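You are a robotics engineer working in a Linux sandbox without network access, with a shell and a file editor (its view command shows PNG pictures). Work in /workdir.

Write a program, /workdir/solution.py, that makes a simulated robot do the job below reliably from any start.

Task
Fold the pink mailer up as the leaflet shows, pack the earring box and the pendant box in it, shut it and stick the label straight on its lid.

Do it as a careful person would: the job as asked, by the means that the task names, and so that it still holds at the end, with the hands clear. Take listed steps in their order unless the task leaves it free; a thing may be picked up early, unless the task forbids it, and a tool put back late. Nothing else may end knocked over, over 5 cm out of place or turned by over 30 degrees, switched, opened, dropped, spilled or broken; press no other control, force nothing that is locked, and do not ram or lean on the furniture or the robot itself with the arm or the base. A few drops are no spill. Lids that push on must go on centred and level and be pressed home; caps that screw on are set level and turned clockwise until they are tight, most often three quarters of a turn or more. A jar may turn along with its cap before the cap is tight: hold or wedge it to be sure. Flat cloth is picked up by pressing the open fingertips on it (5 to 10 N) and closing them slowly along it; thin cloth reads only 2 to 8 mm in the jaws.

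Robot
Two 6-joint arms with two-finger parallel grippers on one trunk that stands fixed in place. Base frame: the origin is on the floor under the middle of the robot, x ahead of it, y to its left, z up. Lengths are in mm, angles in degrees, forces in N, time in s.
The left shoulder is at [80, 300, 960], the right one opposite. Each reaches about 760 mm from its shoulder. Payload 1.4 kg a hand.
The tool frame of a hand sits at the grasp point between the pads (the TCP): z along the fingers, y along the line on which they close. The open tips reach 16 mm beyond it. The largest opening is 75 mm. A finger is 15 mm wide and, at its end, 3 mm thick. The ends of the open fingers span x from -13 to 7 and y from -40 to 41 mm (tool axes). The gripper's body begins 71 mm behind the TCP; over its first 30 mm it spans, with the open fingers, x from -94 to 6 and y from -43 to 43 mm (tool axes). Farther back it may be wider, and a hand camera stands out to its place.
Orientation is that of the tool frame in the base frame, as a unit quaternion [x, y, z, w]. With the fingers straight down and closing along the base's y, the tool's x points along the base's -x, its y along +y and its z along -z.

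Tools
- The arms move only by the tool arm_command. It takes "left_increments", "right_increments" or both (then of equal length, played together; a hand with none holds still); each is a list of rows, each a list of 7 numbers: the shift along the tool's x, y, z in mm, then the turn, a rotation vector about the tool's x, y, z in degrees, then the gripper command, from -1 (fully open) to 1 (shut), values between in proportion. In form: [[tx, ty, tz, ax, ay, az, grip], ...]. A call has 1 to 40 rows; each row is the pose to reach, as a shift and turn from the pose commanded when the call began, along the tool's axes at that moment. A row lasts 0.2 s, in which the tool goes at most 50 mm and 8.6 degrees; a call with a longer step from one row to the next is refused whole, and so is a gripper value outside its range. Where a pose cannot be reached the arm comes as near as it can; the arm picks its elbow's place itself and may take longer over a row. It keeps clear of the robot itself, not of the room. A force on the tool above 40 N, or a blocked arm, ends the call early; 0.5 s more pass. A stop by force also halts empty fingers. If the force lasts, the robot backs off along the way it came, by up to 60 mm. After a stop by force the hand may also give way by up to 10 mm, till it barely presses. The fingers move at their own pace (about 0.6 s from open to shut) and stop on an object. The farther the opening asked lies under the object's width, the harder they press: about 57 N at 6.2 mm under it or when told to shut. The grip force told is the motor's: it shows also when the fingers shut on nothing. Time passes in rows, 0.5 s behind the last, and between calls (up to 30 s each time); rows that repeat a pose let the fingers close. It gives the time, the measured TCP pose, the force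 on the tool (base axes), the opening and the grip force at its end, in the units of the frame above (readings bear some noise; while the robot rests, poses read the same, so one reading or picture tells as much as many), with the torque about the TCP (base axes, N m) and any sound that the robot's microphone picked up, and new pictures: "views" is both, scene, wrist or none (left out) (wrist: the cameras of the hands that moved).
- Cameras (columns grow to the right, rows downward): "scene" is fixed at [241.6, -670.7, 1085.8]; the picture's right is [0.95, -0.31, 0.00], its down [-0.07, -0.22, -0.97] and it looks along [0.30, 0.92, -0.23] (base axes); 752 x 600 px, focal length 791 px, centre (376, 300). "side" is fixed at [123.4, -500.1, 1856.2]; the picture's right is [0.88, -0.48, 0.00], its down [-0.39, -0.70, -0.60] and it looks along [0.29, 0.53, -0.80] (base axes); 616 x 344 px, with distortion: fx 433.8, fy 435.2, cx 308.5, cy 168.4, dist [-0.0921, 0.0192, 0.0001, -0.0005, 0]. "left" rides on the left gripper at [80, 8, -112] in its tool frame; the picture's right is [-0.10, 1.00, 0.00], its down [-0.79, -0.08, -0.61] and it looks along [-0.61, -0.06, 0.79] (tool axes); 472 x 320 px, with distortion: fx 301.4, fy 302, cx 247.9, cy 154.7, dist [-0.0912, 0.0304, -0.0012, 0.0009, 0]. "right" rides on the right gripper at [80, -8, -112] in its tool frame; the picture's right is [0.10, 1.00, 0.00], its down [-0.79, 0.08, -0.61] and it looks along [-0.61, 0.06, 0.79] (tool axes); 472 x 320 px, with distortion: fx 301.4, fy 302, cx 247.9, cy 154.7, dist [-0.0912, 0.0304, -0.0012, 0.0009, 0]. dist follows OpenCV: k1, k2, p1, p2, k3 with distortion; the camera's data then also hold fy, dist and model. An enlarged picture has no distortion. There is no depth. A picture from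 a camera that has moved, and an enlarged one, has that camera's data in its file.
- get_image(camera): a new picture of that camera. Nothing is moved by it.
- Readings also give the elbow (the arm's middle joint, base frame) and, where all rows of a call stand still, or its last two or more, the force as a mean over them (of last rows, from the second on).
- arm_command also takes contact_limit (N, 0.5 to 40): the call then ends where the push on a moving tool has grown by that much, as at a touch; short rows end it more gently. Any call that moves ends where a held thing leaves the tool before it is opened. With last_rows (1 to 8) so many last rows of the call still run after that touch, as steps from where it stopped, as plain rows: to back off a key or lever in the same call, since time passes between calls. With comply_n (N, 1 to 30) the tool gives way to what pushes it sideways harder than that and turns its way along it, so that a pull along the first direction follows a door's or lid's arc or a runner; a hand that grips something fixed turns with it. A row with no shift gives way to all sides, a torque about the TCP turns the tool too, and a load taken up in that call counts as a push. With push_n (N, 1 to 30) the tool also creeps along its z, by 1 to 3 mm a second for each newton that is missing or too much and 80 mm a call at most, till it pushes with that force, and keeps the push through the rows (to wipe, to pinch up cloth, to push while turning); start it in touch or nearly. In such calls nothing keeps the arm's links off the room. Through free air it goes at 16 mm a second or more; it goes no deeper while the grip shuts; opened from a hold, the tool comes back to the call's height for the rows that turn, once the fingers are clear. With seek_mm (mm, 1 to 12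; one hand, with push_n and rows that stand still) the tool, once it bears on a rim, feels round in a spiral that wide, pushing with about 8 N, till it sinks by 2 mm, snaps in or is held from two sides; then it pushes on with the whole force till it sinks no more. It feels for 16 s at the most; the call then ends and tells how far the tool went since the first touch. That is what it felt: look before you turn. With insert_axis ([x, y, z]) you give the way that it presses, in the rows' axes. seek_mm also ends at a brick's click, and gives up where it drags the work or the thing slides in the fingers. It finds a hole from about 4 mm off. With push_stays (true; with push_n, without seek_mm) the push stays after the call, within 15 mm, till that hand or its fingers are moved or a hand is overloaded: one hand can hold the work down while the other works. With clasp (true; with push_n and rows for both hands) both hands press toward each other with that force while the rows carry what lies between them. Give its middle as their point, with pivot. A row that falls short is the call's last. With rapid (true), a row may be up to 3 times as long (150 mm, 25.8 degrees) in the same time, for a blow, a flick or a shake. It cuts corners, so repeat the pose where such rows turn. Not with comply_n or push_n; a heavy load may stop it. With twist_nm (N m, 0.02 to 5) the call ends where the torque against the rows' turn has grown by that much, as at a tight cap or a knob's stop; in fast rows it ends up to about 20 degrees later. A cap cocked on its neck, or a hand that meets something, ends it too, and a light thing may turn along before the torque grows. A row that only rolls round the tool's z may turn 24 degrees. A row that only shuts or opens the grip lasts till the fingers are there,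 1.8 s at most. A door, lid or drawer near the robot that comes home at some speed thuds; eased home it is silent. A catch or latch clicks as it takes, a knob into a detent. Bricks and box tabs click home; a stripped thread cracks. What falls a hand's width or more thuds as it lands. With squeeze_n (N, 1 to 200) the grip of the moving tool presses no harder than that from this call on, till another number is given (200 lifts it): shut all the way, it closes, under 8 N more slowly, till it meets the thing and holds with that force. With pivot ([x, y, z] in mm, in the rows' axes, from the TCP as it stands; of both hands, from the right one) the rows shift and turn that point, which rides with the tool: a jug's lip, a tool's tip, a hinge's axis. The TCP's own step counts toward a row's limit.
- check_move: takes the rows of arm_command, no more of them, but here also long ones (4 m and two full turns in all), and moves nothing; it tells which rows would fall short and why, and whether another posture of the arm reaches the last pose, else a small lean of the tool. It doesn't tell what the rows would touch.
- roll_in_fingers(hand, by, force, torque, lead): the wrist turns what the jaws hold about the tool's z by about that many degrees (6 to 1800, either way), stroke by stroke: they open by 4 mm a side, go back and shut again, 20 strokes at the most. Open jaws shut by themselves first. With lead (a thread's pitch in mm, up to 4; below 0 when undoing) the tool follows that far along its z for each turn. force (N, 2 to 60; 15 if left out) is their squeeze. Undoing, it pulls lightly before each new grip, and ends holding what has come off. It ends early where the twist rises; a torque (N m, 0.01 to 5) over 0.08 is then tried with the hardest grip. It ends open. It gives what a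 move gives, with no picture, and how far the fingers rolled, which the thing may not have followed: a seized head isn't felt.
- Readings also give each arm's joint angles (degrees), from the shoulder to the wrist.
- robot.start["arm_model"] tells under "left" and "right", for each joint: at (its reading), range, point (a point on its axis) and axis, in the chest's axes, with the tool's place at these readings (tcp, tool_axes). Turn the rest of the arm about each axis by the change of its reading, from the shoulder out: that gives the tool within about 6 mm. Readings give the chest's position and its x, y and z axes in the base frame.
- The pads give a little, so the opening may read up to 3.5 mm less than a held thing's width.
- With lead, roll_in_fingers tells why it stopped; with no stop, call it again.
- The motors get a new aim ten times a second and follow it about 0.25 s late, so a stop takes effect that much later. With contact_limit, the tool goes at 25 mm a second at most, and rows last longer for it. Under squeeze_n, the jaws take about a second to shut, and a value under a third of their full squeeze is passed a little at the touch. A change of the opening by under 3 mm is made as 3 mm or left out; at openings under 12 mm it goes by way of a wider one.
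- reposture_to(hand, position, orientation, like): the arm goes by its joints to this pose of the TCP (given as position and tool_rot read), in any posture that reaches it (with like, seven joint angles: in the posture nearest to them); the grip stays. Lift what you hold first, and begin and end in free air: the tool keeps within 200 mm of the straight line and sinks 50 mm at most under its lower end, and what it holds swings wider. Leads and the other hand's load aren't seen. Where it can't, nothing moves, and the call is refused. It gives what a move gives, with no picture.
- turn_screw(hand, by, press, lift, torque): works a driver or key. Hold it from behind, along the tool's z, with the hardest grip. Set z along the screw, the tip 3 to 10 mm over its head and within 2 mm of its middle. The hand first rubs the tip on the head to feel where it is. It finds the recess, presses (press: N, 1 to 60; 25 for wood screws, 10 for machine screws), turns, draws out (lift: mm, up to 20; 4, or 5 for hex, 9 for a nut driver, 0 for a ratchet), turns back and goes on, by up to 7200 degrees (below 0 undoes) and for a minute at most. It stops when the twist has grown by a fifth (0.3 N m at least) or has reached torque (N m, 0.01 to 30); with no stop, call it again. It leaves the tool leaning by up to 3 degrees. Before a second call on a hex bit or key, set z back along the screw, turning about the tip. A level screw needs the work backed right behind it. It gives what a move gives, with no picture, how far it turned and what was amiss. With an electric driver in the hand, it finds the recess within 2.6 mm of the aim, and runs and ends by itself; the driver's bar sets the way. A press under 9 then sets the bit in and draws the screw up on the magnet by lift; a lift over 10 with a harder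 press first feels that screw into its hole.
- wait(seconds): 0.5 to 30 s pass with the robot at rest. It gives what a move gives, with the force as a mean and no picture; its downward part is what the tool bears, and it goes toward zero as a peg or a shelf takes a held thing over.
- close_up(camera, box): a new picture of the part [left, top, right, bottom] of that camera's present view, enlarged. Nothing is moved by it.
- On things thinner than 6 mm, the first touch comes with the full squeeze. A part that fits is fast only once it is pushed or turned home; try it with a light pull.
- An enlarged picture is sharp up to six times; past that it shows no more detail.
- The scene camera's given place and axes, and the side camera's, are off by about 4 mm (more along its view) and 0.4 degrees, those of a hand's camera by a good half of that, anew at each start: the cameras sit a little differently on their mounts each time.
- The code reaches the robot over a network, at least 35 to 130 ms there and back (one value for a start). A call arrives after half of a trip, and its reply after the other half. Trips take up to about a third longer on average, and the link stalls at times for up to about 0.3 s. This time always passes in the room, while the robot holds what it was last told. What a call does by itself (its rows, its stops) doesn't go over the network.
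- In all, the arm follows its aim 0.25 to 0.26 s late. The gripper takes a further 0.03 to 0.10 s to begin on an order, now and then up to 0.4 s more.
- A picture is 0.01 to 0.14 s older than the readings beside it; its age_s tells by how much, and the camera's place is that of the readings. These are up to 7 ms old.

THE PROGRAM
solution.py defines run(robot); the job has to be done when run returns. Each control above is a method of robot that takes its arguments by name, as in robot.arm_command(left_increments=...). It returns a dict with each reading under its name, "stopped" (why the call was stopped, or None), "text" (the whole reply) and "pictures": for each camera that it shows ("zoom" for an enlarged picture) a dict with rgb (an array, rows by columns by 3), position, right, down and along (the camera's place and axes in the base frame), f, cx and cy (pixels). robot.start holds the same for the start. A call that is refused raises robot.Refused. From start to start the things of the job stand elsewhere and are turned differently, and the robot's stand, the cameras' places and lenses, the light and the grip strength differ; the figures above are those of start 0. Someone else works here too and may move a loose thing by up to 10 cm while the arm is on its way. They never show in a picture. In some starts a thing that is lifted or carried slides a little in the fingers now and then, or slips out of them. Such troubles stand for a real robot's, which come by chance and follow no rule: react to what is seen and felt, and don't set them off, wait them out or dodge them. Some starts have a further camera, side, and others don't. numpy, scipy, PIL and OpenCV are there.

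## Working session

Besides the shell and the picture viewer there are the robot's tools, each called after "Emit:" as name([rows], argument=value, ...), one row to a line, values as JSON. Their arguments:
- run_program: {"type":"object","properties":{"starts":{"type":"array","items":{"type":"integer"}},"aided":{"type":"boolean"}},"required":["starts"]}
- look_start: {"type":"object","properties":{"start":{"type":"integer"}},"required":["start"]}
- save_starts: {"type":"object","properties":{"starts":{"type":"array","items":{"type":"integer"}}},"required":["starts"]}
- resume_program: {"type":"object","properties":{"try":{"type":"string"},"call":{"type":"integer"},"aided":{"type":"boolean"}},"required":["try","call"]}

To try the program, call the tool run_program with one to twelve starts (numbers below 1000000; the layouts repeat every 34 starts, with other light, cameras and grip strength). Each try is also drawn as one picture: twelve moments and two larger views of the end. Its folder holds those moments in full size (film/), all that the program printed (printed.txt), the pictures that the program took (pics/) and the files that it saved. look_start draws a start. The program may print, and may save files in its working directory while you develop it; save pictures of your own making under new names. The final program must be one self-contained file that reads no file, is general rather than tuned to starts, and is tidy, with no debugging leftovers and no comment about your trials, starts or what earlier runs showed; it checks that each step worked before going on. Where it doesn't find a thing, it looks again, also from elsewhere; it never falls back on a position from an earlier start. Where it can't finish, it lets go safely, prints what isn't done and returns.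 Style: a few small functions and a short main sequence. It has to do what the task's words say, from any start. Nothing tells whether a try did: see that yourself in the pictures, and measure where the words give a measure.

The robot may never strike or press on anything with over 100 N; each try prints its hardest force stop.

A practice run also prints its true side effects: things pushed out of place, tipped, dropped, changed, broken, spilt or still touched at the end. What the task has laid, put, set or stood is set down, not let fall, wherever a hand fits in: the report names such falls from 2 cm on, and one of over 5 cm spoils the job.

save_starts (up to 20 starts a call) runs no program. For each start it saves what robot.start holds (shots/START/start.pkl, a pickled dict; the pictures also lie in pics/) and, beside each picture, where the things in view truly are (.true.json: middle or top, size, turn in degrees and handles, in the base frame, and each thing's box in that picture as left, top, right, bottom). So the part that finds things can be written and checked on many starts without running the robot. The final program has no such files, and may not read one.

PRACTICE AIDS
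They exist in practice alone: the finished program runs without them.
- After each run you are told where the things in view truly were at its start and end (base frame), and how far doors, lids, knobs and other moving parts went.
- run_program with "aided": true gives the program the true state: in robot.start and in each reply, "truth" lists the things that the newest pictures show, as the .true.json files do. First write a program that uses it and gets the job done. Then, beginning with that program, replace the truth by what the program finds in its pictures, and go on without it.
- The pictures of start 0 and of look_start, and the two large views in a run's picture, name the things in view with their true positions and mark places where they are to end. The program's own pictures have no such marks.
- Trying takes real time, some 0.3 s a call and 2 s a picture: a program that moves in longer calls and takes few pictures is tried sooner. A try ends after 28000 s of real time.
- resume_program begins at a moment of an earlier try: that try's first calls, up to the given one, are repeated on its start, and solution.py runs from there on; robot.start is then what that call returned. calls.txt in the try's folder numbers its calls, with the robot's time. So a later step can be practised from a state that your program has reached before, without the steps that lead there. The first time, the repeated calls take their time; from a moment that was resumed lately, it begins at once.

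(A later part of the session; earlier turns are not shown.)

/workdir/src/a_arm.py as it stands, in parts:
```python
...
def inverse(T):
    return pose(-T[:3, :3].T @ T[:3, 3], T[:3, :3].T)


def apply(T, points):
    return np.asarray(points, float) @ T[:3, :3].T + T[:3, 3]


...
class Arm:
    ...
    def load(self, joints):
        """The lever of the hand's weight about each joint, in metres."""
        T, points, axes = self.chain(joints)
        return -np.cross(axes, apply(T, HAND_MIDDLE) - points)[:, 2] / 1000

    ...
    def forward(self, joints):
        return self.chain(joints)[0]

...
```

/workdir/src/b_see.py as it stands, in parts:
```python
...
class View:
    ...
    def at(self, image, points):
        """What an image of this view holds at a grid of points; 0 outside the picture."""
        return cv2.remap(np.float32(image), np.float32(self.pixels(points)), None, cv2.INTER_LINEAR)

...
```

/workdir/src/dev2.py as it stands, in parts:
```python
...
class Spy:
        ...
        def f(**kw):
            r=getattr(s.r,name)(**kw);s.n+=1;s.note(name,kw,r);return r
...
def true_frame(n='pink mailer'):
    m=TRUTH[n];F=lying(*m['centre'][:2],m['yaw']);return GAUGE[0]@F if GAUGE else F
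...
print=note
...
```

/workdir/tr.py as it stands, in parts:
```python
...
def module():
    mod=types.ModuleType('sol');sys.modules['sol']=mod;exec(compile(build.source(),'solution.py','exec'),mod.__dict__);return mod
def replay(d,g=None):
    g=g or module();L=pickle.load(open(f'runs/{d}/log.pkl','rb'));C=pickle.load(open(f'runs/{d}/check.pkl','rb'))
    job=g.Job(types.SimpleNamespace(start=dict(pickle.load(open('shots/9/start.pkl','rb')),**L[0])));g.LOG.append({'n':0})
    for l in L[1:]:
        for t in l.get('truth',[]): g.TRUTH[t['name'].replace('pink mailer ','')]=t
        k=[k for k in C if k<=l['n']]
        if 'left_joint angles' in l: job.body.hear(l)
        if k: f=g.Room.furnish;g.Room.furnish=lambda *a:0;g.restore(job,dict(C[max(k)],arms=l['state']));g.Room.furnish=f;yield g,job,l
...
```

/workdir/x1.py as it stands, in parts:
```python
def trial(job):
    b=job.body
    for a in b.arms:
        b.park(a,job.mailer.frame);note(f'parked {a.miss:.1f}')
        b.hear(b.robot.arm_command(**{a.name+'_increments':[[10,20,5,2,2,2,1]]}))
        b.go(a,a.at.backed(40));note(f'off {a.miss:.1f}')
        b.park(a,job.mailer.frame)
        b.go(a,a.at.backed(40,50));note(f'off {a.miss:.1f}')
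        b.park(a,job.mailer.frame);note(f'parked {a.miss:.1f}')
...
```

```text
truly, at the end (base frame, mm): pink mailer middle [389.0, -16.0, 741.0], turned -89.0 degrees; earring box middle [392.0, 22.0, 751.0], turned 90.0 degrees; pink mailer inside top [393.0, -16.0, 742.0], turned -89.0 degrees; pendant box middle [389.0, -47.0, 751.0], turned -91.0 degrees; label middle [395.0, -41.0, 798.0], turned -89.0 degrees; daisy clay bead middle [385.0, 270.0, 748.0], turned -90.0 degrees; brass spacer bead middle [385.0, 330.0, 744.0], turned -90.0 degrees; pink mailer right wall top middle [390.0, -95.0, 799.0], turned to 88.2 degrees (shut 90.0, open 0.0); pink mailer left wall top middle [388.0, 62.0, 799.0], turned to 88.9 degrees (shut 90.0, open 0.0); pink mailer right front ear middle [361.0, -95.0, 769.0], turned to 89.4 degrees (shut 90.0, open 0.0); pink mailer left front ear middle [359.0, 62.0, 769.0], turned to 89.4 degrees (shut 90.0, open 0.0); white clay bead middle [455.0, 270.0, 745.0], turned -90.0 degrees; pink mailer right outer wall middle [390.0, -98.0, 770.0], turned to 89.5 degrees (shut 90.0, open 0.0); pink mailer left outer wall middle [388.0, 65.0, 770.0], turned to 89.5 degrees (shut 90.0, open 0.0); pink mailer right inner wall middle [390.0, -92.0, 771.0], turned to 91.1 degrees (shut 90.0, open 0.0); pink mailer right lid wing middle [390.0, -89.0, 775.0], turned to 90.9 degrees (shut 90.0, open 0.0)
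truly, parts that move: pink mailer left inner wall turns from 90 (shut) to 0 (open) degrees: 0 at the start, 0 to 102.1 on the way, 90.4 at the end; pink mailer left wall top turns from 90 (shut) to 0 (open) degrees: 0 at the start, 0 to 100.5 on the way, 88.9 at the end; pink mailer left back ear turns from 90 (shut) to 0 (open) degrees: 0 at the start, -1.2 to 172 on the way, 89.5 at the end; pink mailer left outer wall turns from 90 (shut) to 0 (open) degrees: -0 at the start, -0.3 to 90.4 on the way, 89.5 at the end; pink mailer left lid wing turns from 90 (shut) to 0 (open) degrees: 0 at the start, -1.4 to 172.1 on the way, 90.9 at the end; pink mailer right front ear turns from 90 (shut) to 0 (open) degrees: -0 at the start, -78 to 172.1 on the way, 89.4 at the end; pink mailer left front ear turns from 90 (shut) to 0 (open) degrees: -0 at the start, -78 to 172.1 on the way, 89.4 at the end; pink mailer right outer wall turns from 90 (shut) to 0 (open) degrees: -0 at the start, -0 to 89.7 on the way, 89.5 at the end
355 DONE

start 21: the program ran to its end; ended at 964 s after 377 calls; force stops 0; side effects: none; picture: runs/092_start21/film.png
truly, at the start (base frame, mm): pink mailer middle [347.0, 28.0, 741.0], turned -65.0 degrees; earring box middle [546.0, 319.0, 749.0], turned 11.0 degrees; pink mailer inside top [351.0, 30.0, 742.0], turned -65.0 degrees; pendant box middle [308.0, 329.0, 749.0], turned -29.0 degrees; label middle [499.0, -162.0, 802.0], turned -113.0 degrees; pink mailer front wall middle [275.0, -5.0, 741.0], turned to 0.0 degrees (shut 90.0, open 0.0); pink mailer right front ear middle [318.0, -96.0, 741.0], turned to -0.0 degrees (shut 90.0, open 0.0); pink mailer right outer wall middle [393.0, -72.0, 741.0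], turned to -0.0 degrees (shut 90.0, open 0.0); pink mailer right wall top middle [406.0, -100.0, 741.0], turned to -0.0 degrees (shut 90.0, open 0.0); pink mailer left front ear middle [234.0, 87.0, 741.0], turned to -0.0 degrees (shut 90.0, open 0.0); pink mailer left inner wall middle [276.0, 185.0, 741.0], turned to -0.0 degrees (shut 90.0, open 0.0); pink mailer left wall top middle [289.0, 157.0, 741.0], turned to -0.0 degrees (shut 90.0, open 0.0); pink mailer right inner wall middle [419.0, -128.0, 741.0], turned to -0.0 degrees (shut 90.0, open 0.0); pink mailer left outer wall middle [302.0, 128.0, 741.0], turned to -0.0 degrees (shut 90.0, open 0.0); pink mailer left back ear middle [377.0, 152.0, 741.0], turned to 0.0 degrees (shut 90.0, open 0.0); pink mailer back wall middle [420.0, 61.0, 741.0], turned to -0.0 degrees (shut 90.0, open 0.0)
truly, at the end (base frame, mm): pink mailer middle [376.0, -5.0, 741.0], turned -89.0 degrees; earring box middle [370.0, 32.0, 751.0], turned -91.0 degrees; pink mailer inside top [380.0, -5.0, 742.0], turned -89.0 degrees; pendant box middle [375.0, -37.0, 751.0], turned -91.0 degrees; label middle [374.0, -28.0, 798.0], turned -89.0 degrees; pink mailer left wall top middle [374.0, 74.0, 799.0], turned to 88.8 degrees (shut 90.0, open 0.0); pink mailer right wall top middle [377.0, -84.0, 799.0], turned to 89.0 degrees (shut 90.0, open 0.0); black clay slug middle [385.0, -370.0, 747.0], turned -90.0 degrees; pink mailer left front ear middle [345.0, 73.0, 769.0], turned to 89.4 degrees (shut 90.0, open 0.0); pink mailer right front ear middle [348.0, -84.0, 769.0], turned to 89.4 degrees (shut 90.0, open 0.0); pink mailer left outer wall middle [374.0, 76.0, 770.0], turned to 89.5 degrees (shut 90.0, open 0.0);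 pink mailer right outer wall middle [377.0, -86.0, 770.0], turned to 89.5 degrees (shut 90.0, open 0.0); pink mailer left inner wall middle [375.0, 71.0, 771.0], turned to 90.5 degrees (shut 90.0, open 0.0); pink mailer left lid wing middle [375.0, 67.0, 775.0], turned to 90.8 degrees (shut 90.0, open 0.0); pink mailer right inner wall middle [377.0, -81.0, 771.0], turned to 90.3 degrees (shut 90.0, open 0.0); pink mailer right lid wing middle [377.0, -77.0, 775.0], turned to 92.5 degrees (shut 90.0, open 0.0)
truly, parts that move: pink mailer front wall turns from 90 (shut) to 0 (open) degrees: 0 at the start, 0 to 163.9 on the way, 89.3 at the end; pink mailer right front ear turns from 90 (shut) to 0 (open) degrees: -0 at the start, -78.5 to 172.1 on the way, 89.4 at the end; pink mailer right outer wall turns from 90 (shut) to 0 (open) degrees: -0 at the start, -0 to 89.7 on the way, 89.5 at the end; pink mailer right wall top turns from 90 (shut) to 0 (open) degrees: -0 at the start, -0 to 100.5 on the way, 89 at the end; pink mailer left front ear turns from 90 (shut) to 0 (open) degrees: -0 at the start, -78.5 to 172.1 on the way, 89.4 at the end; pink mailer left inner wall turns from 90 (shut) to 0 (open) degrees: -0 at the start, -0 to 103.3 on the way, 90.5 at the end; pink mailer left wall top turns from 90 (shut) to 0 (open) degrees: -0 at the start, -0 to 100.9 on the way, 88.8 at the end; pink mailer right inner wall turns from 90 (shut) to 0 (open) degrees: -0 at the start, -0 to 103.8 on the way, 90.3 at the end
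377 DONE

start 22: the program ran to its end; ended at 573 s after 238 calls; force stops 0; side effects: none; picture: runs/092_start22/film.png
truly, at the start (base frame, mm): pink mailer middle [457.0, 38.0, 741.0], turned -114.0 degrees; earring box middle [399.0, 332.0, 749.0], turned 50.0 degrees; pink mailer inside top [461.0, 36.0, 742.0], turned -114.0 degrees; pendant box middle [689.0, 155.0, 749.0], turned 10.0 degrees; label middle [646.0, -229.0, 802.0], turned -114.0 degrees; pink mailer right front ear middle [345.0, -23.0, 741.0], turned to -0.0 degrees (shut 90.0, open 0.0); pink mailer right inner wall middle [388.0, -120.0, 741.0], turned to -0.0 degrees (shut 90.0, open 0.0); pink mailer right wall top middle [400.0, -92.0, 741.0], turned to -0.0 degrees (shut 90.0, open 0.0); pink mailer right outer wall middle [413.0, -63.0, 741.0], turned to -0.0 degrees (shut 90.0, open 0.0); pink mailer front wall middle [384.0, 70.0, 741.0], turned to 0.0 degrees (shut 90.0, open 0.0); pink mailer left front ear middle [426.0, 161.0, 741.0], turned to -0.0 degrees (shut 90.0, open 0.0); pink mailer right back ear middle [488.0, -86.0, 741.0], turned to 0.0 degrees (shut 90.0, open 0.0); pink mailer left outer wall middle [501.0, 138.0, 741.0], turned to -0.0 degrees (shut 90.0, open 0.0); pink mailer back wall middle [530.0, 5.0, 741.0], turned to -0.0 degrees (shut 90.0, open 0.0); pink mailer left wall top middle [514.0, 167.0, 741.0], turned to -0.0 degrees (shut 90.0, open 0.0); pink mailer left inner wall middle [526.0, 195.0, 741.0], turned to -0.0 degrees (shut 90.0, open 0.0)
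truly, at the end (base frame, mm): pink mailer middle [426.0, 64.0, 774.0], turned -101.0 degrees; earring box middle [399.0, 332.0, 749.0], turned 50.0 degrees; pink mailer inside top [429.0, 63.0, 772.0], turned -101.0 degrees; pendant box middle [597.0, 307.0, 749.0], turned 21.0 degrees; label middle [646.0, -229.0, 802.0], turned -114.0 degrees; pink mailer front wall middle [406.0, 68.0, 829.0], turned to 90.1 degrees (shut 90.0, open 0.0); pink mailer left front ear middle [437.0, 142.0, 814.0], turned to 90.2 degrees (shut 90.0, open 0.0); pink mailer right wall top middle [428.0, -64.0, 805.0], turned to 46.9 degrees (shut 90.0, open 0.0); pink mailer right inner wall middle [448.0, -57.0, 826.0], turned to 24.0 degrees (shut 90.0, open 0.0); pink mailer right front ear middle [407.0, -13.0, 813.0], turned to 89.0 degrees (shut 90.0, open 0.0); pink mailer right outer wall middle [419.0, -39.0, 788.0], turned to 40.7 degrees (shut 90.0, open 0.0); pink mailer left outer wall middle [447.0, 172.0, 774.0], turned to -0.3 degrees (shut 90.0, open 0.0); pink mailer left wall top middle [452.0, 203.0, 774.0], turned to 0.1 degrees (shut 90.0, open 0.0); pink mailer left inner wall middle [458.0, 233.0, 774.0], turned to 0.1 degrees (shut 90.0, open 0.0); pink mailer left back ear middle [506.0, 131.0, 763.0], turned to 82.3 degrees (shut 90.0, open 0.0); pink mailer right back ear middle [475.0, -31.0, 763.0], turned to 76.3 degrees (shut 90.0, open 0.0)
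truly, parts that move: pink mailer right front ear turns from 90 (shut) to 0 (open) degrees: -0 at the start, -76.9 to 172.1 on the way, 89 at the end; pink mailer right inner wall turns from 90 (shut) to 0 (open) degrees: -0 at the start, -0.1 to 60.5 on the way, 24 at the end; pink mailer right wall top turns from 90 (shut) to 0 (open) degrees: -0 at the start, -0 to 100.6 on the way, 46.9 at the end; pink mailer right outer wall turns from 90 (shut) to 0 (open) degrees: -0 at the start, -0.7 to 90.9 on the way, 40.7 at the end; pink mailer front wall turns from 90 (shut) to 0 (open) degrees: 0 at the start, 0 to 163.5 on the way, 90.1 at the end; pink mailer left front ear turns from 90 (shut) to 0 (open) degrees: -0 at the start, -76.9 to 172.1 on the way, 90.2 at the end; pink mailer right back ear turns from 90 (shut) to 0 (open) degrees: 0 at the start, -2.1 to 172 on the way, 76.3 at the end; pink mailer left outer wall turns from 90 (shut) to 0 (open) degrees: -0 at the start, -0.3 to 7.1 on the way, -0.3 at the end
238 GAVE UP stand the back wall up and roll a side wall

start 23: the program ran to its end; ended at 1047 s after 410 calls; force stops 0; side effects: none; picture: runs/092_start23/film.png
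truly, at the start (base frame, mm): pink mailer middle [297.0, -32.0, 741.0], turned -77.0 degrees; earring box middle [383.0, 261.0, 749.0], turned -177.0 degrees; pink mailer inside top [301.0, -31.0, 742.0], turned -77.0 degrees; pendant box middle [493.0, 202.0, 749.0], turned 30.0 degrees; label middle [532.0, -274.0, 802.0], turned -51.0 degrees; pink mailer right outer wall middle [322.0, -139.0, 741.0], turned to -0.0 degrees (shut 90.0, open 0.0); pink mailer right wall top middle [329.0, -169.0, 741.0], turned to -0.0 degrees (shut 90.0, open 0.0); pink mailer right front ear middle [244.0, -148.0, 741.0], turned to -0.0 degrees (shut 90.0, open 0.0); pink mailer right back ear middle [396.0, -112.0, 741.0], turned to 0.0 degrees (shut 90.0, open 0.0); pink mailer left back ear middle [350.0, 84.0, 741.0], turned to 0.0 degrees (shut 90.0, open 0.0); pink mailer right inner wall middle [336.0, -199.0, 741.0], turned to -0.0 degrees (shut 90.0, open 0.0); pink mailer left inner wall middle [257.0, 136.0, 741.0], turned to -0.0 degrees (shut 90.0, open 0.0); pink mailer left lid wing middle [431.0, 97.0, 741.0], turned to 0.0 degrees (shut 90.0, open 0.0); pink mailer left wall top middle [264.0, 106.0, 741.0], turned to -0.0 degrees (shut 90.0, open 0.0); pink mailer front wall middle [219.0, -50.0, 741.0], turned to 0.0 degrees (shut 90.0, open 0.0); pink mailer back wall middle [375.0, -13.0, 741.0], turned to -0.0 degrees (shut 90.0, open 0.0)
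truly, at the end (base frame, mm): pink mailer middle [395.0, -27.0, 741.0], turned -79.0 degrees; pink mailer inside top [399.0, -27.0, 742.0], turned -79.0 degrees; pendant box middle [405.0, -57.0, 751.0], turned 100.0 degrees; label middle [401.0, -49.0, 798.0], turned -79.0 degrees; pink mailer left wall top middle [380.0, 50.0, 799.0], turned to 89.2 degrees (shut 90.0, open 0.0); black clay slug middle [335.0, -420.0, 747.0], turned -90.0 degrees; pink mailer right wall top middle [410.0, -105.0, 799.0], turned to 89.0 degrees (shut 90.0, open 0.0); pink mailer right front ear middle [382.0, -110.0, 769.0], turned to 89.4 degrees (shut 90.0, open 0.0); daisy clay bead middle [335.0, 370.0, 748.0], turned -90.0 degrees; pink mailer left front ear middle [352.0, 44.0, 769.0], turned to 89.4 degrees (shut 90.0, open 0.0); pink mailer left outer wall middle [380.0, 52.0, 770.0], turned to 89.5 degrees (shut 90.0, open 0.0); pink mailer left inner wall middle [381.0, 47.0, 771.0], turned to 90.1 degrees (shut 90.0, open 0.0); pink mailer left lid wing middle [381.0, 44.0, 775.0], turned to 90.3 degrees (shut 90.0, open 0.0); pink mailer right outer wall middle [411.0, -107.0, 770.0], turned to 89.5 degrees (shut 90.0, open 0.0); pink mailer left back ear middle [408.0, 55.0, 768.0], turned to 89.5 degrees (shut 90.0, open 0.0); pink mailer right lid wing middle [409.0, -98.0, 775.0], turned to 91.0 degrees (shut 90.0, open 0.0)
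truly, parts that move: pink mailer right outer wall turns from 90 (shut) to 0 (open) degrees: -0 at the start, -0 to 89.6 on the way, 89.5 at the end; pink mailer right wall top turns from 90 (shut) to 0 (open) degrees: -0 at the start, -0 to 100.5 on the way, 89 at the end; pink mailer right front ear turns from 90 (shut) to 0 (open) degrees: -0 at the start, -76.7 to 172.1 on the way, 89.4 at the end; pink mailer right back ear turns from 90 (shut) to 0 (open) degrees: 0 at the start, 0 to 172 on the way, 89.5 at the end; pink mailer left back ear turns from 90 (shut) to 0 (open) degrees: 0 at the start, -0.7 to 172 on the way, 89.5 at the end; pink mailer right inner wall turns from 90 (shut) to 0 (open) degrees: -0 at the start, -0 to 104.4 on the way, 90.3 at the end; pink mailer left inner wall turns from 90 (shut) to 0 (open) degrees: -0 at the start, -0 to 105.1 on the way, 90.1 at the end; pink mailer left lid wing turns from 90 (shut) to 0 (open) degrees: 0 at the start, 0 to 172 on the way, 90.3 at the end
410 DONE
```

```bash
cd /workdir && python ns.py 092
```

```text
== 092_start10 47 calibrated 0.96 | 55 unreachable left [602. 259. 847.] [3. 64. 33. 67. 78. -35.] 1 | 261 astray: 8.8 | 329 stopped in row 9 (left hand): the held thing left the tool; the commanded pose is now  | 333 !! heard thud, thud | 334 !! heard thud | 351 shut the lid: the mailer is not clear to see | 373 shut the lid: the mailer is not clear to see | 395 shut the lid: the mailer is not clear to see | 395 GAVE UP shut the lid
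== 092_start12 47 calibrated 0.97 | 140 fold a front ear in: the left fingers stand 0.0 mm apart | 151 fold a front ear in: the left fingers stand 0.0 mm apart | 162 fold a front ear in: the right fingers stand 0.0 mm apart | 173 crease the other back ear: the right fingers stand 0.0 mm apart | 184 crease the other back ear: the right fingers stand 0.0 mm apart | 195 crease the other back ear: the right fingers stand 0.0 mm apart | 195 GAVE UP crease the other back ear
== 092_start14 47 calibrated 0.96 | 316 stopped in row 9 (right hand): the held thing left the tool; the commanded pose is now | 322 astray: 5.8 | 326 shut the lid: the pictures do not show it done | 356 shut the lid: the pictures do not show it done | 386 shut the lid: the pictures do not show it done | 386 GAVE UP shut the lid
== 092_start15 47 calibrated 0.95 | 339 DONE
== 092_start16 47 calibrated 0.95 | 110 astray: 5.2 | 115 astray: 5.6 | 233 SHORT right row 7 (row 7: the arm would meet the robot's body; short by 4.0 mm and 0.0 | 235 astray: 8.4 | 294 astray: 5.8 | 385 astray: 7.0 | 411 DONE
== 092_start17 47 calibrated 0.96 | 321 shut the lid: the pictures do not show it done | 352 DONE
== 092_start18 47 calibrated 0.96 | 215 roll the other side wall: the pictures do not show it done | 254 roll the other side wall: the pictures do not show it done | 293 roll the other side wall: the pictures do not show it done | 293 GAVE UP roll the other side wall
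== 092_start19 47 calibrated 0.96 | 239 astray: 5.5 | 355 DONE
== 092_start21 47 calibrated 0.94 | 230 astray: 5.6 | 249 astray: 6.3 | 325 shut the lid: the pictures do not show it done | 377 DONE
== 092_start22 47 calibrated 0.95 | 65 crease a back ear: the ear slipped off the fingertip | 205 stand the back wall up and roll a side wall: the pictures do not show it done | 216 stand the back wall up and roll a side wall: the right fingers stand 0.0 mm apart | 238 stand the back wall up and roll a side wall: the mailer is not clear to see | 238 GAVE UP stand the back wall up and roll a side wall
== 092_start23 47 calibrated 0.93 | 117 stand the front wall up: the pictures do not show it done | 136 SHORT left row 3 (row 3: the arm would meet the other arm; short by 10.0 mm and 1.0 de | 137 astray: 6.2 | 141 astray: 7.2 | 410 err [2.7 1.6 -0.2] | 410 DONE
== 092_start9 47 calibrated 0.97 | 320 DONE
```

```bash
cd /workdir && for s in 9 10 14 15 16 17 19 21 23; do echo "== $s"; awk '/fold the tuck flap/{p=1} /stick the label|not clear/{p=0} p' runs/092_start$s/notes.txt | grep -v "fit " | sed 's/  */ /g; s/\[ /[/' | head -32 | tr '\n' '|' | cut -c1-1300; echo; done
```

```text
== 9
259 fold the tuck flap 0.00 [-1] |266 tuck bent Lid-37 Tk100|277 err [0.6 -0.4 -0.6] |277 shut the lid 0.00 [-1] |281 (6, 60) [0.3 1.2 35.8] Lid9|282 (16, 76) [0.5 1.3 37.7] Lid15 Tk77|283 (20, 96) [2.3 2.1 44.2] Tk102|284 (23, 109) [2. 1.6 46.1] Tk117|286 (40, 111) [2.9 2. 46.3] Lid27 Tk124 M407,18,-75|287 (55, 115) [1.6 1.4 41.5] Lid47|288 (72, 114) [2.2 2. 28.9] Lid71|289 tucked Tk104 M411,19,-75|290 shut Lid91 Tk88|298 err [1.2 0.2 -0.6] |

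== 10
298 fold the tuck flap 0.00 [-1] |305 tuck bent B86 Lid-37 Tk101|316 err [-0.6 0.5 -0.3] |316 shut the lid 0.00 [-1] |320 (6, 60) [1.8 2.6 32.3] Lid9 Tk54|321 (16, 76) [1.7 1.4 37.6] Lid15 Tk78|322 (20, 96) [3.5 0.3 44.6] Tk100|323 (23, 109) [3. 0.8 44.6] Tk115|325 (40, 111) [3.8 0.7 51.1] Lid23 Tk130 M389,9,-84|326 (55, 115) [4. 0.3 51.3] Lid36|327 (72, 114) [2. 1.1 37.3] Lid65|328 tucked Lid60 Tk106 M398,9,-85|329 stopped in row 9 (left hand): the held thing left the tool; the commanded pose is now the measured one Lid55 Tk172 M277,8,-88|330 shut Lid60 M278,11,-88|333 !! heard thud, thud Lid26 Tk96 M271,50,-90|334 !! heard thud M534,46,-90|

== 14
285 fold the tuck flap 0.00 [-1] |292 tuck bent B86 Lid-35 Tk99|303 err [-1.9 1. 0.2] |303 shut the lid 0.00 [1] |307 (6, 60) [-0.9 2.4 32.7] Lid10 Tk53|308 (16, 76) [-1.3 2.5 38.6] Lid15 Tk79|309 (20, 96) [-0.9 1.6 44.4] Tk101|310 (23, 109) [-1.1 0.4 45.5] Tk115|312 (40, 111) [1.5 2.1 49.6] Lid24 Tk130 M414,-1,-98|313 (55, 115) [1.6 0.9 48.5] Lid39|314 (72, 114) [-0.5 0.9 40.2] Lid62 Tk133|315 tucked Lid58 Tk111 M418,-1,-97|316 stopped in row 9 (right hand): the held thing left the tool; the commanded pose is now the measured one Lid22 Tk162 M425,15,-94|317 shut Lid28 M420,14,-90|322 astray: 5.8 Lid31 Tk92 M393,-26,-86|323 now 3.1 |326 err [-0. 0.6 -0.3] |326 shut the lid: the pictures do not show it done |335 err [-0.4 0.1 -0.5] |335 shut the lid 0.00 [-1] |339 (6, 60) [-9. 28.4 -10.3] M403,-13,-85|340 (16, 76) [-8.7 18.4 19.4] |341 (20, 96) [-4.9 1.9 33. ] |342 (23, 109) [-5.8 1.6 32.9] Lid34 Tk102 M406,-13,-84|344 (40, 111) [-3.5 2.3 24.7] Lid53 rW88|345 (55, 115) [-1.6 1.6 21.1] Lid68 Tk95 M403,-12,-84|346 (72, 114) [-3.7 1.4 15.8] Lid83 Tk80|347 tucked |348 shut Lid87 Tk66|356 err [-0.7 0.3 -0.6] |356 shut the lid: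 the pictures do not show it done |365 err [-1. -0.1 -0.7] |

== 15
278 fold the tuck flap 0.00 [-1] |285 tuck bent B86 Lid-37 Tk101 M401,-3,-86|296 err [0.1 -1.4 -0.1] |296 shut the lid 0.00 [-1] |300 (6, 60) [1.7 0.6 35.8] Lid9|301 (16, 76) [1.1 1.4 37.5] Lid15 Tk76|302 (20, 96) [3. 2.4 46.9] Tk101|303 (23, 109) [3.4 3.2 46.3] Tk117|305 (40, 111) [3. 3.1 44.7] Lid30 Tk122|306 (55, 115) [2.4 4. 36.2] Lid52 Tk125 M398,-3,-85|307 (72, 114) [3.8 3.6 26. ] Lid72|308 tucked Lid77 Tk100 M402,-4,-85|309 shut Lid91 Tk88|317 err [-0.8 -1.8 -0.2] |

== 16
349 fold the tuck flap 0.00 [-1] |356 tuck bent Lid-36 Tk100 M381,-13,-96|367 err [0.5 0.6 -0.2] |367 shut the lid 0.00 [1] |371 (6, 60) [1.8 2.7 32.2] Lid10 Tk54|372 (16, 76) [1.7 2.4 39.6] B91 Lid15 Tk80|373 (20, 96) [2.2 2.4 46.8] Tk103|374 (23, 109) [2.5 1.5 45.8] Tk116|376 (40, 111) [2.7 2.5 44.6] Lid30 Tk125 M378,-12,-98|377 (55, 115) [3.6 1.5 36.5] Lid52 Tk122|378 (72, 114) [3. 2.7 26.5] Lid73 Tk119|379 tucked Tk103 M383,-13,-98|380 shut Lid91 Tk88|385 astray: 7.0 |386 now 7.3 |389 err [0.8 0.4 0.2] |

== 17
282 fold the tuck flap 0.00 [-1] |289 tuck bent B86 Lid-38 Tk102|300 err [-1.2 1.3 0.2] rW~98/91 |300 shut the lid 0.00 [-1] |304 (6, 60) [3.6 1.6 34.1] Lid8 Tk54|305 (16, 76) [3.4 1.8 31.6] Lid18 Tk71|306 (20, 96) [5.1 2.1 42.6] Tk101|307 (23, 109) [5. 1.7 44.3] Tk114|309 (40, 111) [4. 1.4 43.6] Lid30 Tk122 M420,-2,-78|310 (55, 115) [2.9 0.9 41.4] Lid46 Tk125|311 (72, 114) [3.5 1.9 29.9] Lid69|312 tucked Tk104 M423,-1,-77|313 shut Lid91 Tk88|321 err [-0.6 -0.1 0. ] Lid~100/91 |321 shut the lid: the pictures do not show it done |330 err [1. -1.6 -0. ] |

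== 19
294 fold the tuck flap 0.00 [-1] |301 tuck bent Lid-36 Tk100 M384,-17,-89|312 err [-0.7 -0.2 0.4] |312 shut the lid 0.00 [1] |316 (6, 60) [0.4 2.5 34. ] Lid10 Tk53|317 (16, 76) [0.6 2.3 35.9] Lid17 Tk75|318 (20, 96) [2.5 2.1 44.5] Tk102|319 (23, 109) [2.5 2.2 46.6] Tk117|321 (40, 111) [1.9 2.5 43. ] Lid30 Tk123|322 (55, 115) [3.2 2.1 33.6] Lid54 Tk120|323 (72, 114) [2.9 2. 21.4] Lid76 Tk115|324 tucked Tk100|325 shut Lid91 Tk88|333 err [-0.8 -0.5 -0.1] |

== 21
286 fold the tuck flap 0.00 [-1] |293 tuck bent Lid-35 Tk100|304 err [-0.2 0.8 0.5] |304 shut the lid 0.00 [1] |308 (6, 60) [-0.7 2.6 31.4] Lid10 Tk53|309 (16, 76) [-1.4 2.4 36.2] Lid16 Tk77|310 (20, 96) [1.4 2.1 45.2] Tk102|311 (23, 109) [0.9 2.1 45.9] Tk116|313 (40, 111) [0.8 2.4 42.7] Lid31 Tk124|314 (55, 115) [1.4 2.2 32.2] Lid56 Tk119|315 (72, 114) [2.1 1.2 22.8] Lid75 Tk115|316 tucked Tk100|317 shut Lid91 Tk88|325 err [0.4 0.6 0.8] Lid~101/91 |325 shut the lid: the pictures do not show it done |334 err [0.5 -0.2 0.8] Lid~100/91 |334 shut the lid 0.00 [-1] |338 (6, 60) [0.2 -53.2 -117.8] |339 (16, 76) [1.8 -34.7 -94. ] |340 (20, 96) [4.8 -30.3 -72. ] |341 (23, 109) [6.5 -30.1 -58.8] |343 (40, 111) [9.5 -10. -34.7] |344 (55, 115) [11.4 0. -12.5] |345 (72, 114) [5.4 2.1 0.7] |346 tucked |347 shut |355 err [0.6 -0.2 0.4] |

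== 23
349 fold the tuck flap 0.00 [-1] |356 tuck bent Lid-35 Tk100 M394,-34,-79|367 err [0.8 0.8 -0.5] |367 shut the lid 0.00 [-1] |371 (6, 60) [1.4 1.5 34.9] Lid9|372 (16, 76) [1.5 0.6 37.6] Lid16 Tk74|373 (20, 96) [2. -0.3 42.4] Tk101|374 (23, 109) [1.1 -0.2 44.4] Tk115|376 (40, 111) [1. 0.5 42.4] Lid32 Tk121 M391,-33,-79|377 (55, 115) [1.3 -0. 33.8] Lid54 Tk117|378 (72, 114) [1.5 1. 20.9] Lid78 Tk110|379 tucked Lid81 Tk98|380 shut Lid91 Tk88|388 err [1.5 0.8 -0.2] |
```

```bash
cd /workdir && cat > lid.py <<'EOF'
"""python lid.py RUN... : per stage of the first shut_lid: errors of both fingertips"""
import sys,tr,re,numpy as np,glob
g=tr.module()
for d in [x[5:] for a in sys.argv[1:] for x in sorted(glob.glob(f'runs/{a}*'))]:
    N=[int(l.split()[0]) for l in open(f'runs/{d}/notes.txt') if re.match(r'\d+ (\((2[3-9]|[3-9]\d), |tucked)',l)][:5]
    if not N: continue
    o=[]
    for g,job,l in tr.replay(d,g):
        if l['n'] in N:
            a=[a for a in job.body.arms if a.name+'_increments' in l['kw']][0];F=g.inverse(job.mailer.frame);rear=a.at.tip*(1,-1,1)
            e=[(g.apply(F@a.pose,t)-g.apply(F@a.at.tool,t))[1:] for t in(a.at.tip,rear)];m=g.apply(F,g.true_frame()[:3,3])[1]
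            o.append('f%3.0f%4.0f r%3.0f%4.0f m%2.0f L%2.0f T%3.0f'%(*e[0],*e[1],m,g.TRUTH['lid']['now'],g.TRUTH['tuck flap']['now']))
    print(d[:3],d[9:].ljust(2),a.name[0],' | '.join(o))
EOF
python lid.py 092
```

```text
092 10 l f  1  -2 r  1  -2 m-1 L17 T115 | f  3  -1 r  3  -0 m-13 L23 T130 | f  1   4 r  1   4 m-14 L36 T132 | f -2  -0 r -2   0 m-11 L65 T130 | f 18   3 r 19   8 m-4 L60 T106
092 14 r f  1  -2 r  1  -1 m-2 L15 T115 | f  3  -0 r  3   0 m-11 L24 T130 | f  3   3 r  2   4 m-11 L39 T132 | f  1   2 r  1   3 m-11 L62 T133 | f 18   4 r 18   9 m-7 L58 T111
092 15 l f  3  -1 r  3  -1 m 1 L15 T117 | f  6   0 r  6   1 m 1 L30 T122 | f -1  -2 r -1  -1 m-2 L52 T125 | f -2  -3 r -2  -3 m-1 L72 T122 | f 12  -2 r 12   2 m 2 L77 T100
092 16 r f  2  -2 r  2  -1 m-1 L15 T116 | f  4  -0 r  4   0 m-4 L30 T125 | f -2  -2 r -2  -2 m-4 L52 T122 | f -6  -4 r -6  -4 m-4 L73 T119 | f 17  -0 r 17   4 m 1 L71 T103
092 17 l f -2  -3 r -2  -3 m-0 L18 T114 | f  3   1 r  3   1 m-4 L30 T122 | f -0   1 r -0   2 m-6 L46 T125 | f -3  -1 r -3  -1 m-5 L69 T123 | f 17   1 r 17   5 m-1 L68 T104
092 19 r f  1  -3 r  1  -3 m-1 L16 T117 | f  5   1 r  5   2 m-2 L30 T123 | f -3  -2 r -3  -2 m-2 L54 T120 | f -5  -4 r -4  -5 m-1 L76 T115 | f 13  -2 r 13   2 m 1 L77 T100
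092 21 r f -0  -1 r -0  -1 m-2 L15 T116 | f  4  -0 r  4   1 m-3 L31 T124 | f -5  -3 r -5  -3 m-3 L56 T119 | f -5  -4 r -5  -4 m-3 L75 T115 | f 12  -2 r 12   1 m 0 L77 T100
092 23 l f  1  -4 r  1  -3 m-1 L17 T115 | f  2  -1 r  2   0 m-4 L32 T121 | f -4  -1 r -4  -1 m-4 L54 T117 | f -6  -6 r -6  -7 m-2 L78 T110 | f  7  -4 r  7  -2 m-1 L81 T 98
092 9  l f  1  -3 r  2  -3 m 0 L16 T117 | f  4   2 r  4   3 m-5 L27 T124 | f -0   1 r -0   1 m-6 L47 T125 | f -4  -2 r -4  -2 m-5 L71 T122 | f 16  -0 r 17   4 m-1 L71 T104
```

```bash
cd /workdir && python tr.py 092_start10 323 330; python - <<'EOF'
import pickle
for d,N in(('10',range(322,331)),('14',range(309,318)),('23',range(373,381))):
    for l in pickle.load(open(f'runs/092_start{d}/log.pkl','rb')):
        if l['n'] in N: print(l['n'],[(t['centre'],t['yaw']) for t in l['truth'] if t['name']=='pink mailer'],end=' ')
    print()
print([t for t in l['truth'] if t['name']=='pink mailer'])
EOF
```

```text
323 arm l[ -3.  -13.6 124.7] want[ -1. -15. 127.] w45.8 g0.1 f[-0. -0.  5.] Tk115 
324 arm r[113.8 -37.5 119.4] want[115. -37. 120.] w0.0 g40.3 f[-1.  4. -1.]  
325 arm l[ -3.8 -13.9 104.1] want[ -2. -17. 105.] w44.7 g0.6 f[2. 2. 1.] Lid23 Tk130 M389,9,-84 
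326 arm l[ -4.  -21.1  87.4] want[ -2. -23.  84.] w43.8 g0.6 f[-0.  1.  4.] Lid36 
327 arm l[ -2.  -32.   63.6] want[ -2. -30.  64.] w44.1 g1.8 f[-1. -1.  5.] Lid65 
328 arm l[ -2.4 -46.   74.8] want[ -4. -64.  72.] w66.7 g1.0 f[-1. -2.  4.] Lid60 Tk106 M398,9,-85 
329 arm l[ 0.2 91.2 62.5] want[ 2. 80. 63.] w16.5 g2.0 f[-0.  0.  0.] Lid55 Tk172 M277,8,-88 stopped in row 9 (left hand): the held thing left the tool; the commanded pose is now the measured one
330 arm l[ 0.3 85.7 59.4] want[ 5. 78. 63.] w15.1 g2.3 f[-2.  2.  4.] r[121.1  89.7 119. ] want[121.  92. 120.] w0.0 g39.7 f[-1.  3. -1.] Lid60 M278,11,-88 
322 [([407.0, 14.0, 741.0], -86.0)] 323 [([407.0, 14.0, 741.0], -85.0)] 324 [([407.0, 14.0, 741.0], -85.0)] 325 [([395.0, 12.0, 741.0], -84.0)] 326 [([394.0, 12.0, 741.0], -85.0)] 327 [([397.0, 12.0, 741.0], -86.0)] 328 [([404.0, 12.0, 741.0], -85.0)] 329 [([283.0, 11.0, 791.0], -88.0)] 330 [([284.0, 14.0, 792.0], -88.0)] 
309 [([425.0, -6.0, 741.0], -94.0)] 310 [([424.0, -6.0, 741.0], -95.0)] 311 [([420.0, -4.0, 741.0], -97.0)] 312 [([415.0, -5.0, 741.0], -98.0)] 313 [([415.0, -5.0, 741.0], -98.0)] 314 [([415.0, -5.0, 741.0], -97.0)] 315 [([419.0, -5.0, 741.0], -97.0)] 316 [([426.0, 11.0, 742.0], -94.0)] 317 [([421.0, 10.0, 745.0], -90.0)] 
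373 [([397.0, -30.0, 741.0], -79.0)] 374 [([397.0, -30.0, 741.0], -79.0)] 375 [([397.0, -30.0, 741.0], -79.0)] 376 [([394.0, -29.0, 741.0], -79.0)] 377 [([394.0, -29.0, 741.0], -79.0)] 378 [([396.0, -29.0, 741.0], -79.0)] 379 [([396.0, -28.0, 741.0], -79.0)] 380 [([396.0, -28.0, 741.0], -79.0)] 
[{'name': 'pink mailer', 'centre': [395.0, -27.0, 741.0], 'size': [161.0, 102.0, 2.0], 'yaw': -79.0, 'tilt': 0, 'foot_top_z': [740.0, 742.0]}]
```

```bash
cd /workdir && python - <<'EOF'
import tr,numpy as np
for d,N in(('092_start10',range(326,330)),('092_start9',range(287,291))):
  for g,job,l in tr.replay(d):
    if l['n'] in N:
        a=job.body.left;F=g.inverse(job.mailer.frame)
        print(l['n'],'goal',a.goal.round(1),'act-goal',(a.links+a.offsets-a.goal).round(1),'aim-joints',(a.aim-a.joints).round(1),'trend',a.trend.round(1),'cmd tip',g.apply(F@a.forward(a.aim+a.offsets),a.at.tip).round(0),'rows',len(l['kw']['left_increments']),l['left_wrist_force'])
EOF
```

```text
326 goal [ 31.   20.5 129.9 -13.4  52.7 -44.8] act-goal [-0.1 -0.8 -0.2  1.2  0.3 -0.8] aim-joints [ 0.5  0.4  1.6  0.   1.5 -0.1] trend [ 1. -1.  1. -1.  1. -1.] cmd tip [ -6. -41.  80.] rows 6 [0.5, 0.1, 4.1]
327 goal [ 33.2  21.9 136.6 -25.9  56.8 -46.2] act-goal [-0.  -0.   0.2 -0.1 -0.6 -0.9] aim-joints [0.4 1.9 1.1 1.6 2.2 0.1] trend [ 1.  1.  1. -1.  1. -1.] cmd tip [-10. -52.  44.] rows 6 [-0.9, 0.5, 5.5]
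328 goal [ 29.3  26.  124.2  -4.1  45.  -39.6] act-goal [-0.5 -0.2 -0.6 -2.   1.8 -1.8] aim-joints [-0.   2.1  0.2  4.2 -0.9  1.8] trend [-1.  1. -1.  1. -1.  1.] cmd tip [ -7. -69.  62.] rows 5 [-1.9, 1.3, 3.6]
329 goal [ 27.2  32.  116.6   5.2  39.1 -38. ] act-goal [-1.2  0.9 -0.8 -1.1 -0.4 -0.4] aim-joints [0.4 1.5 0.7 3.5 2.4 0.2] trend [-1.   1.  -1.   1.  -1.   0.6] cmd tip [-11. -48.  46.] rows 9 [0.3, 0.1, 0.4]
287 goal [ 30.   23.5 128.1 -18.   57.6 -38.6] act-goal [-0.2 -0.3  0.1  0.5 -0.3 -0.6] aim-joints [ 0.6 -0.2  1.4  0.9  2.  -0.2] trend [ 1. -1.  1. -1.  1. -1.] cmd tip [ -6. -41.  80.] rows 6 [1.5, 0.4, 2.4]
288 goal [ 32.5  25.3 133.9 -29.3  62.3 -40.4] act-goal [ 0.3  0.1  0.2  0.3 -0.4 -0.7] aim-joints [ 0.1  1.8  1.2  1.4  1.7 -0. ] trend [ 1.  1.  1. -1.  1. -1.] cmd tip [-12. -52.  43.] rows 6 [-2.1, 3.1, 5.0]
289 goal [ 28.1  28.5 123.1 -10.6  49.1 -31.9] act-goal [-0.4  0.2 -0.6 -1.4  2.3 -1.5] aim-joints [-0.1  1.7  0.2  4.  -1.5  1.5] trend [-1.  1. -1.  1. -1.  1.] cmd tip [ -8. -70.  61.] rows 5 [-2.5, 1.6, 3.6]
290 goal [ 25.8  33.8 116.4  -3.   42.3 -29.1] act-goal [ 0.   0.1  0.1 -0.2  0.4 -0.2] aim-joints [-0.4  2.3 -0.1  3.2  1.3  0.3] trend [-1.  1. -1.  1. -1.  1.] cmd tip [-13. -50.  44.] rows 9 [-3.4, 1.1, 5.4]
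```

```bash
cd /workdir && python - <<'EOF'
import pickle,glob,re
for d in sorted(glob.glob('runs/092*')+glob.glob('runs/089*')):
    try: N=[int(l.split()[0]) for l in open(d+'/notes.txt') if re.match(r'\d+ \(\d+, ',l)][:7]
    except OSError: continue
    if not N: continue
    o=[];c0=None
    for l in pickle.load(open(d+'/log.pkl','rb')):
        T={t['name'].replace('pink mailer ',''):t for t in l.get('truth',[])};f=lambda n:'%.0f'%T[n]['now'] if n in T else '?'
        if l['n']==N[0]: o.append('W '+f('left lid wing')+' '+f('right lid wing')+' I '+f('left inner wall')+' '+f('right inner wall')+' T '+f('left wall top')+' '+f('right wall top'));c0=T.get('pink mailer',{}).get('centre')
        if N[1]<=l['n']<=N[-1]: o.append(f"{f('back wall')}/{f('lid')}/{f('tuck flap')}/{T['pink mailer']['centre'][0]-c0[0] if c0 else 0:.0f}")
    print(d[5:8],d[14:].ljust(2),*o)
EOF
```

```text
089 0  W 91 88 I 91 ? T 88 90 91/15/80/0 91/15/105/1 91/15/118/0 91/16/118/0 91/28/121/0 91/53/122/-3 91/74/117/-3
089 2  W 89 91 I 90 ? T 89 ? 91/16/77/0 ?/16/102/1 ?/15/114/-1 91/16/116/-1 91/30/124/-2 91/51/122/-2 91/72/117/-2
089 20 W 91 91 I 90 ? T 89 ? 91/14/81/0 ?/15/104/0 ?/15/117/-1 91/15/117/-1 91/28/125/-5 91/49/124/-5 91/72/120/-5
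089 24 W 91 92 I ? 90 T ? 89 91/13/85/0 ?/14/106/0 ?/14/117/0 91/14/118/0 91/28/130/-7 91/43/132/-7 91/63/131/-7
089 29 W 91 89 I ? 92 T ? 87 91/13/83/0 ?/14/107/0 ?/14/119/0 91/14/119/0 91/27/127/-2 91/48/125/-2 91/71/121/-1
089 5  W 89 92 I 92 ? T 87 ? 91/16/77/0 ?/16/102/0 ?/16/114/0 91/16/115/0 91/29/126/-5 91/47/126/-5 91/70/123/-5
089 7  W 89 89 I ? 90 T ? 89 91/13/83/0 ?/14/106/0 ?/14/117/0 91/15/117/0 91/29/123/-1 91/55/118/-1 91/73/114/0
092 10 W 91 91 I ? 90 T ? 89 91/15/78/0 ?/16/100/0 ?/17/115/0 91/17/115/0 91/23/130/-12 91/36/132/-13 91/65/130/-10
092 14 W 91 91 I 90 ? T 90 ? 91/15/79/0 ?/15/101/0 ?/15/115/-1 91/13/125/-5 91/24/130/-10 91/39/132/-10 91/62/133/-10
092 15 W 91 91 I ? 91 T 87 88 91/15/76/0 91/15/101/0 91/15/117/0 91/16/118/0 91/30/122/0 91/52/125/-3 91/72/122/-2
092 16 W 91 91 I 90 ? T 89 ? 91/15/80/0 ?/15/103/1 ?/15/116/0 91/16/118/0 91/30/125/-3 91/52/122/-3 91/73/119/-3
092 17 W 91 91 I ? 91 T ? 89 91/18/71/0 ?/18/101/0 ?/18/114/1 91/19/116/1 91/30/122/-3 91/46/125/-5 91/69/123/-4
092 19 W 91 91 I 90 ? T 89 ? 91/17/75/0 ?/17/102/0 ?/16/117/-1 91/16/118/-1 91/30/123/-2 91/54/120/-2 91/76/115/-1
092 21 W 91 93 I 90 ? T 89 ? 91/16/77/0 ?/16/102/0 ?/15/116/-1 91/16/117/-1 91/31/124/-2 91/56/119/-2 91/75/115/-2
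092 23 W 90 91 I ? 90 T ? 89 91/16/74/0 ?/17/101/0 ?/17/115/0 91/18/115/0 91/32/121/-3 91/54/117/-3 91/78/110/-1
092 9  W 91 91 I ? 90 T ? 89 91/15/77/0 ?/15/102/0 ?/16/117/0 91/17/120/-1 91/27/124/-5 91/47/125/-6 91/71/122/-5
```

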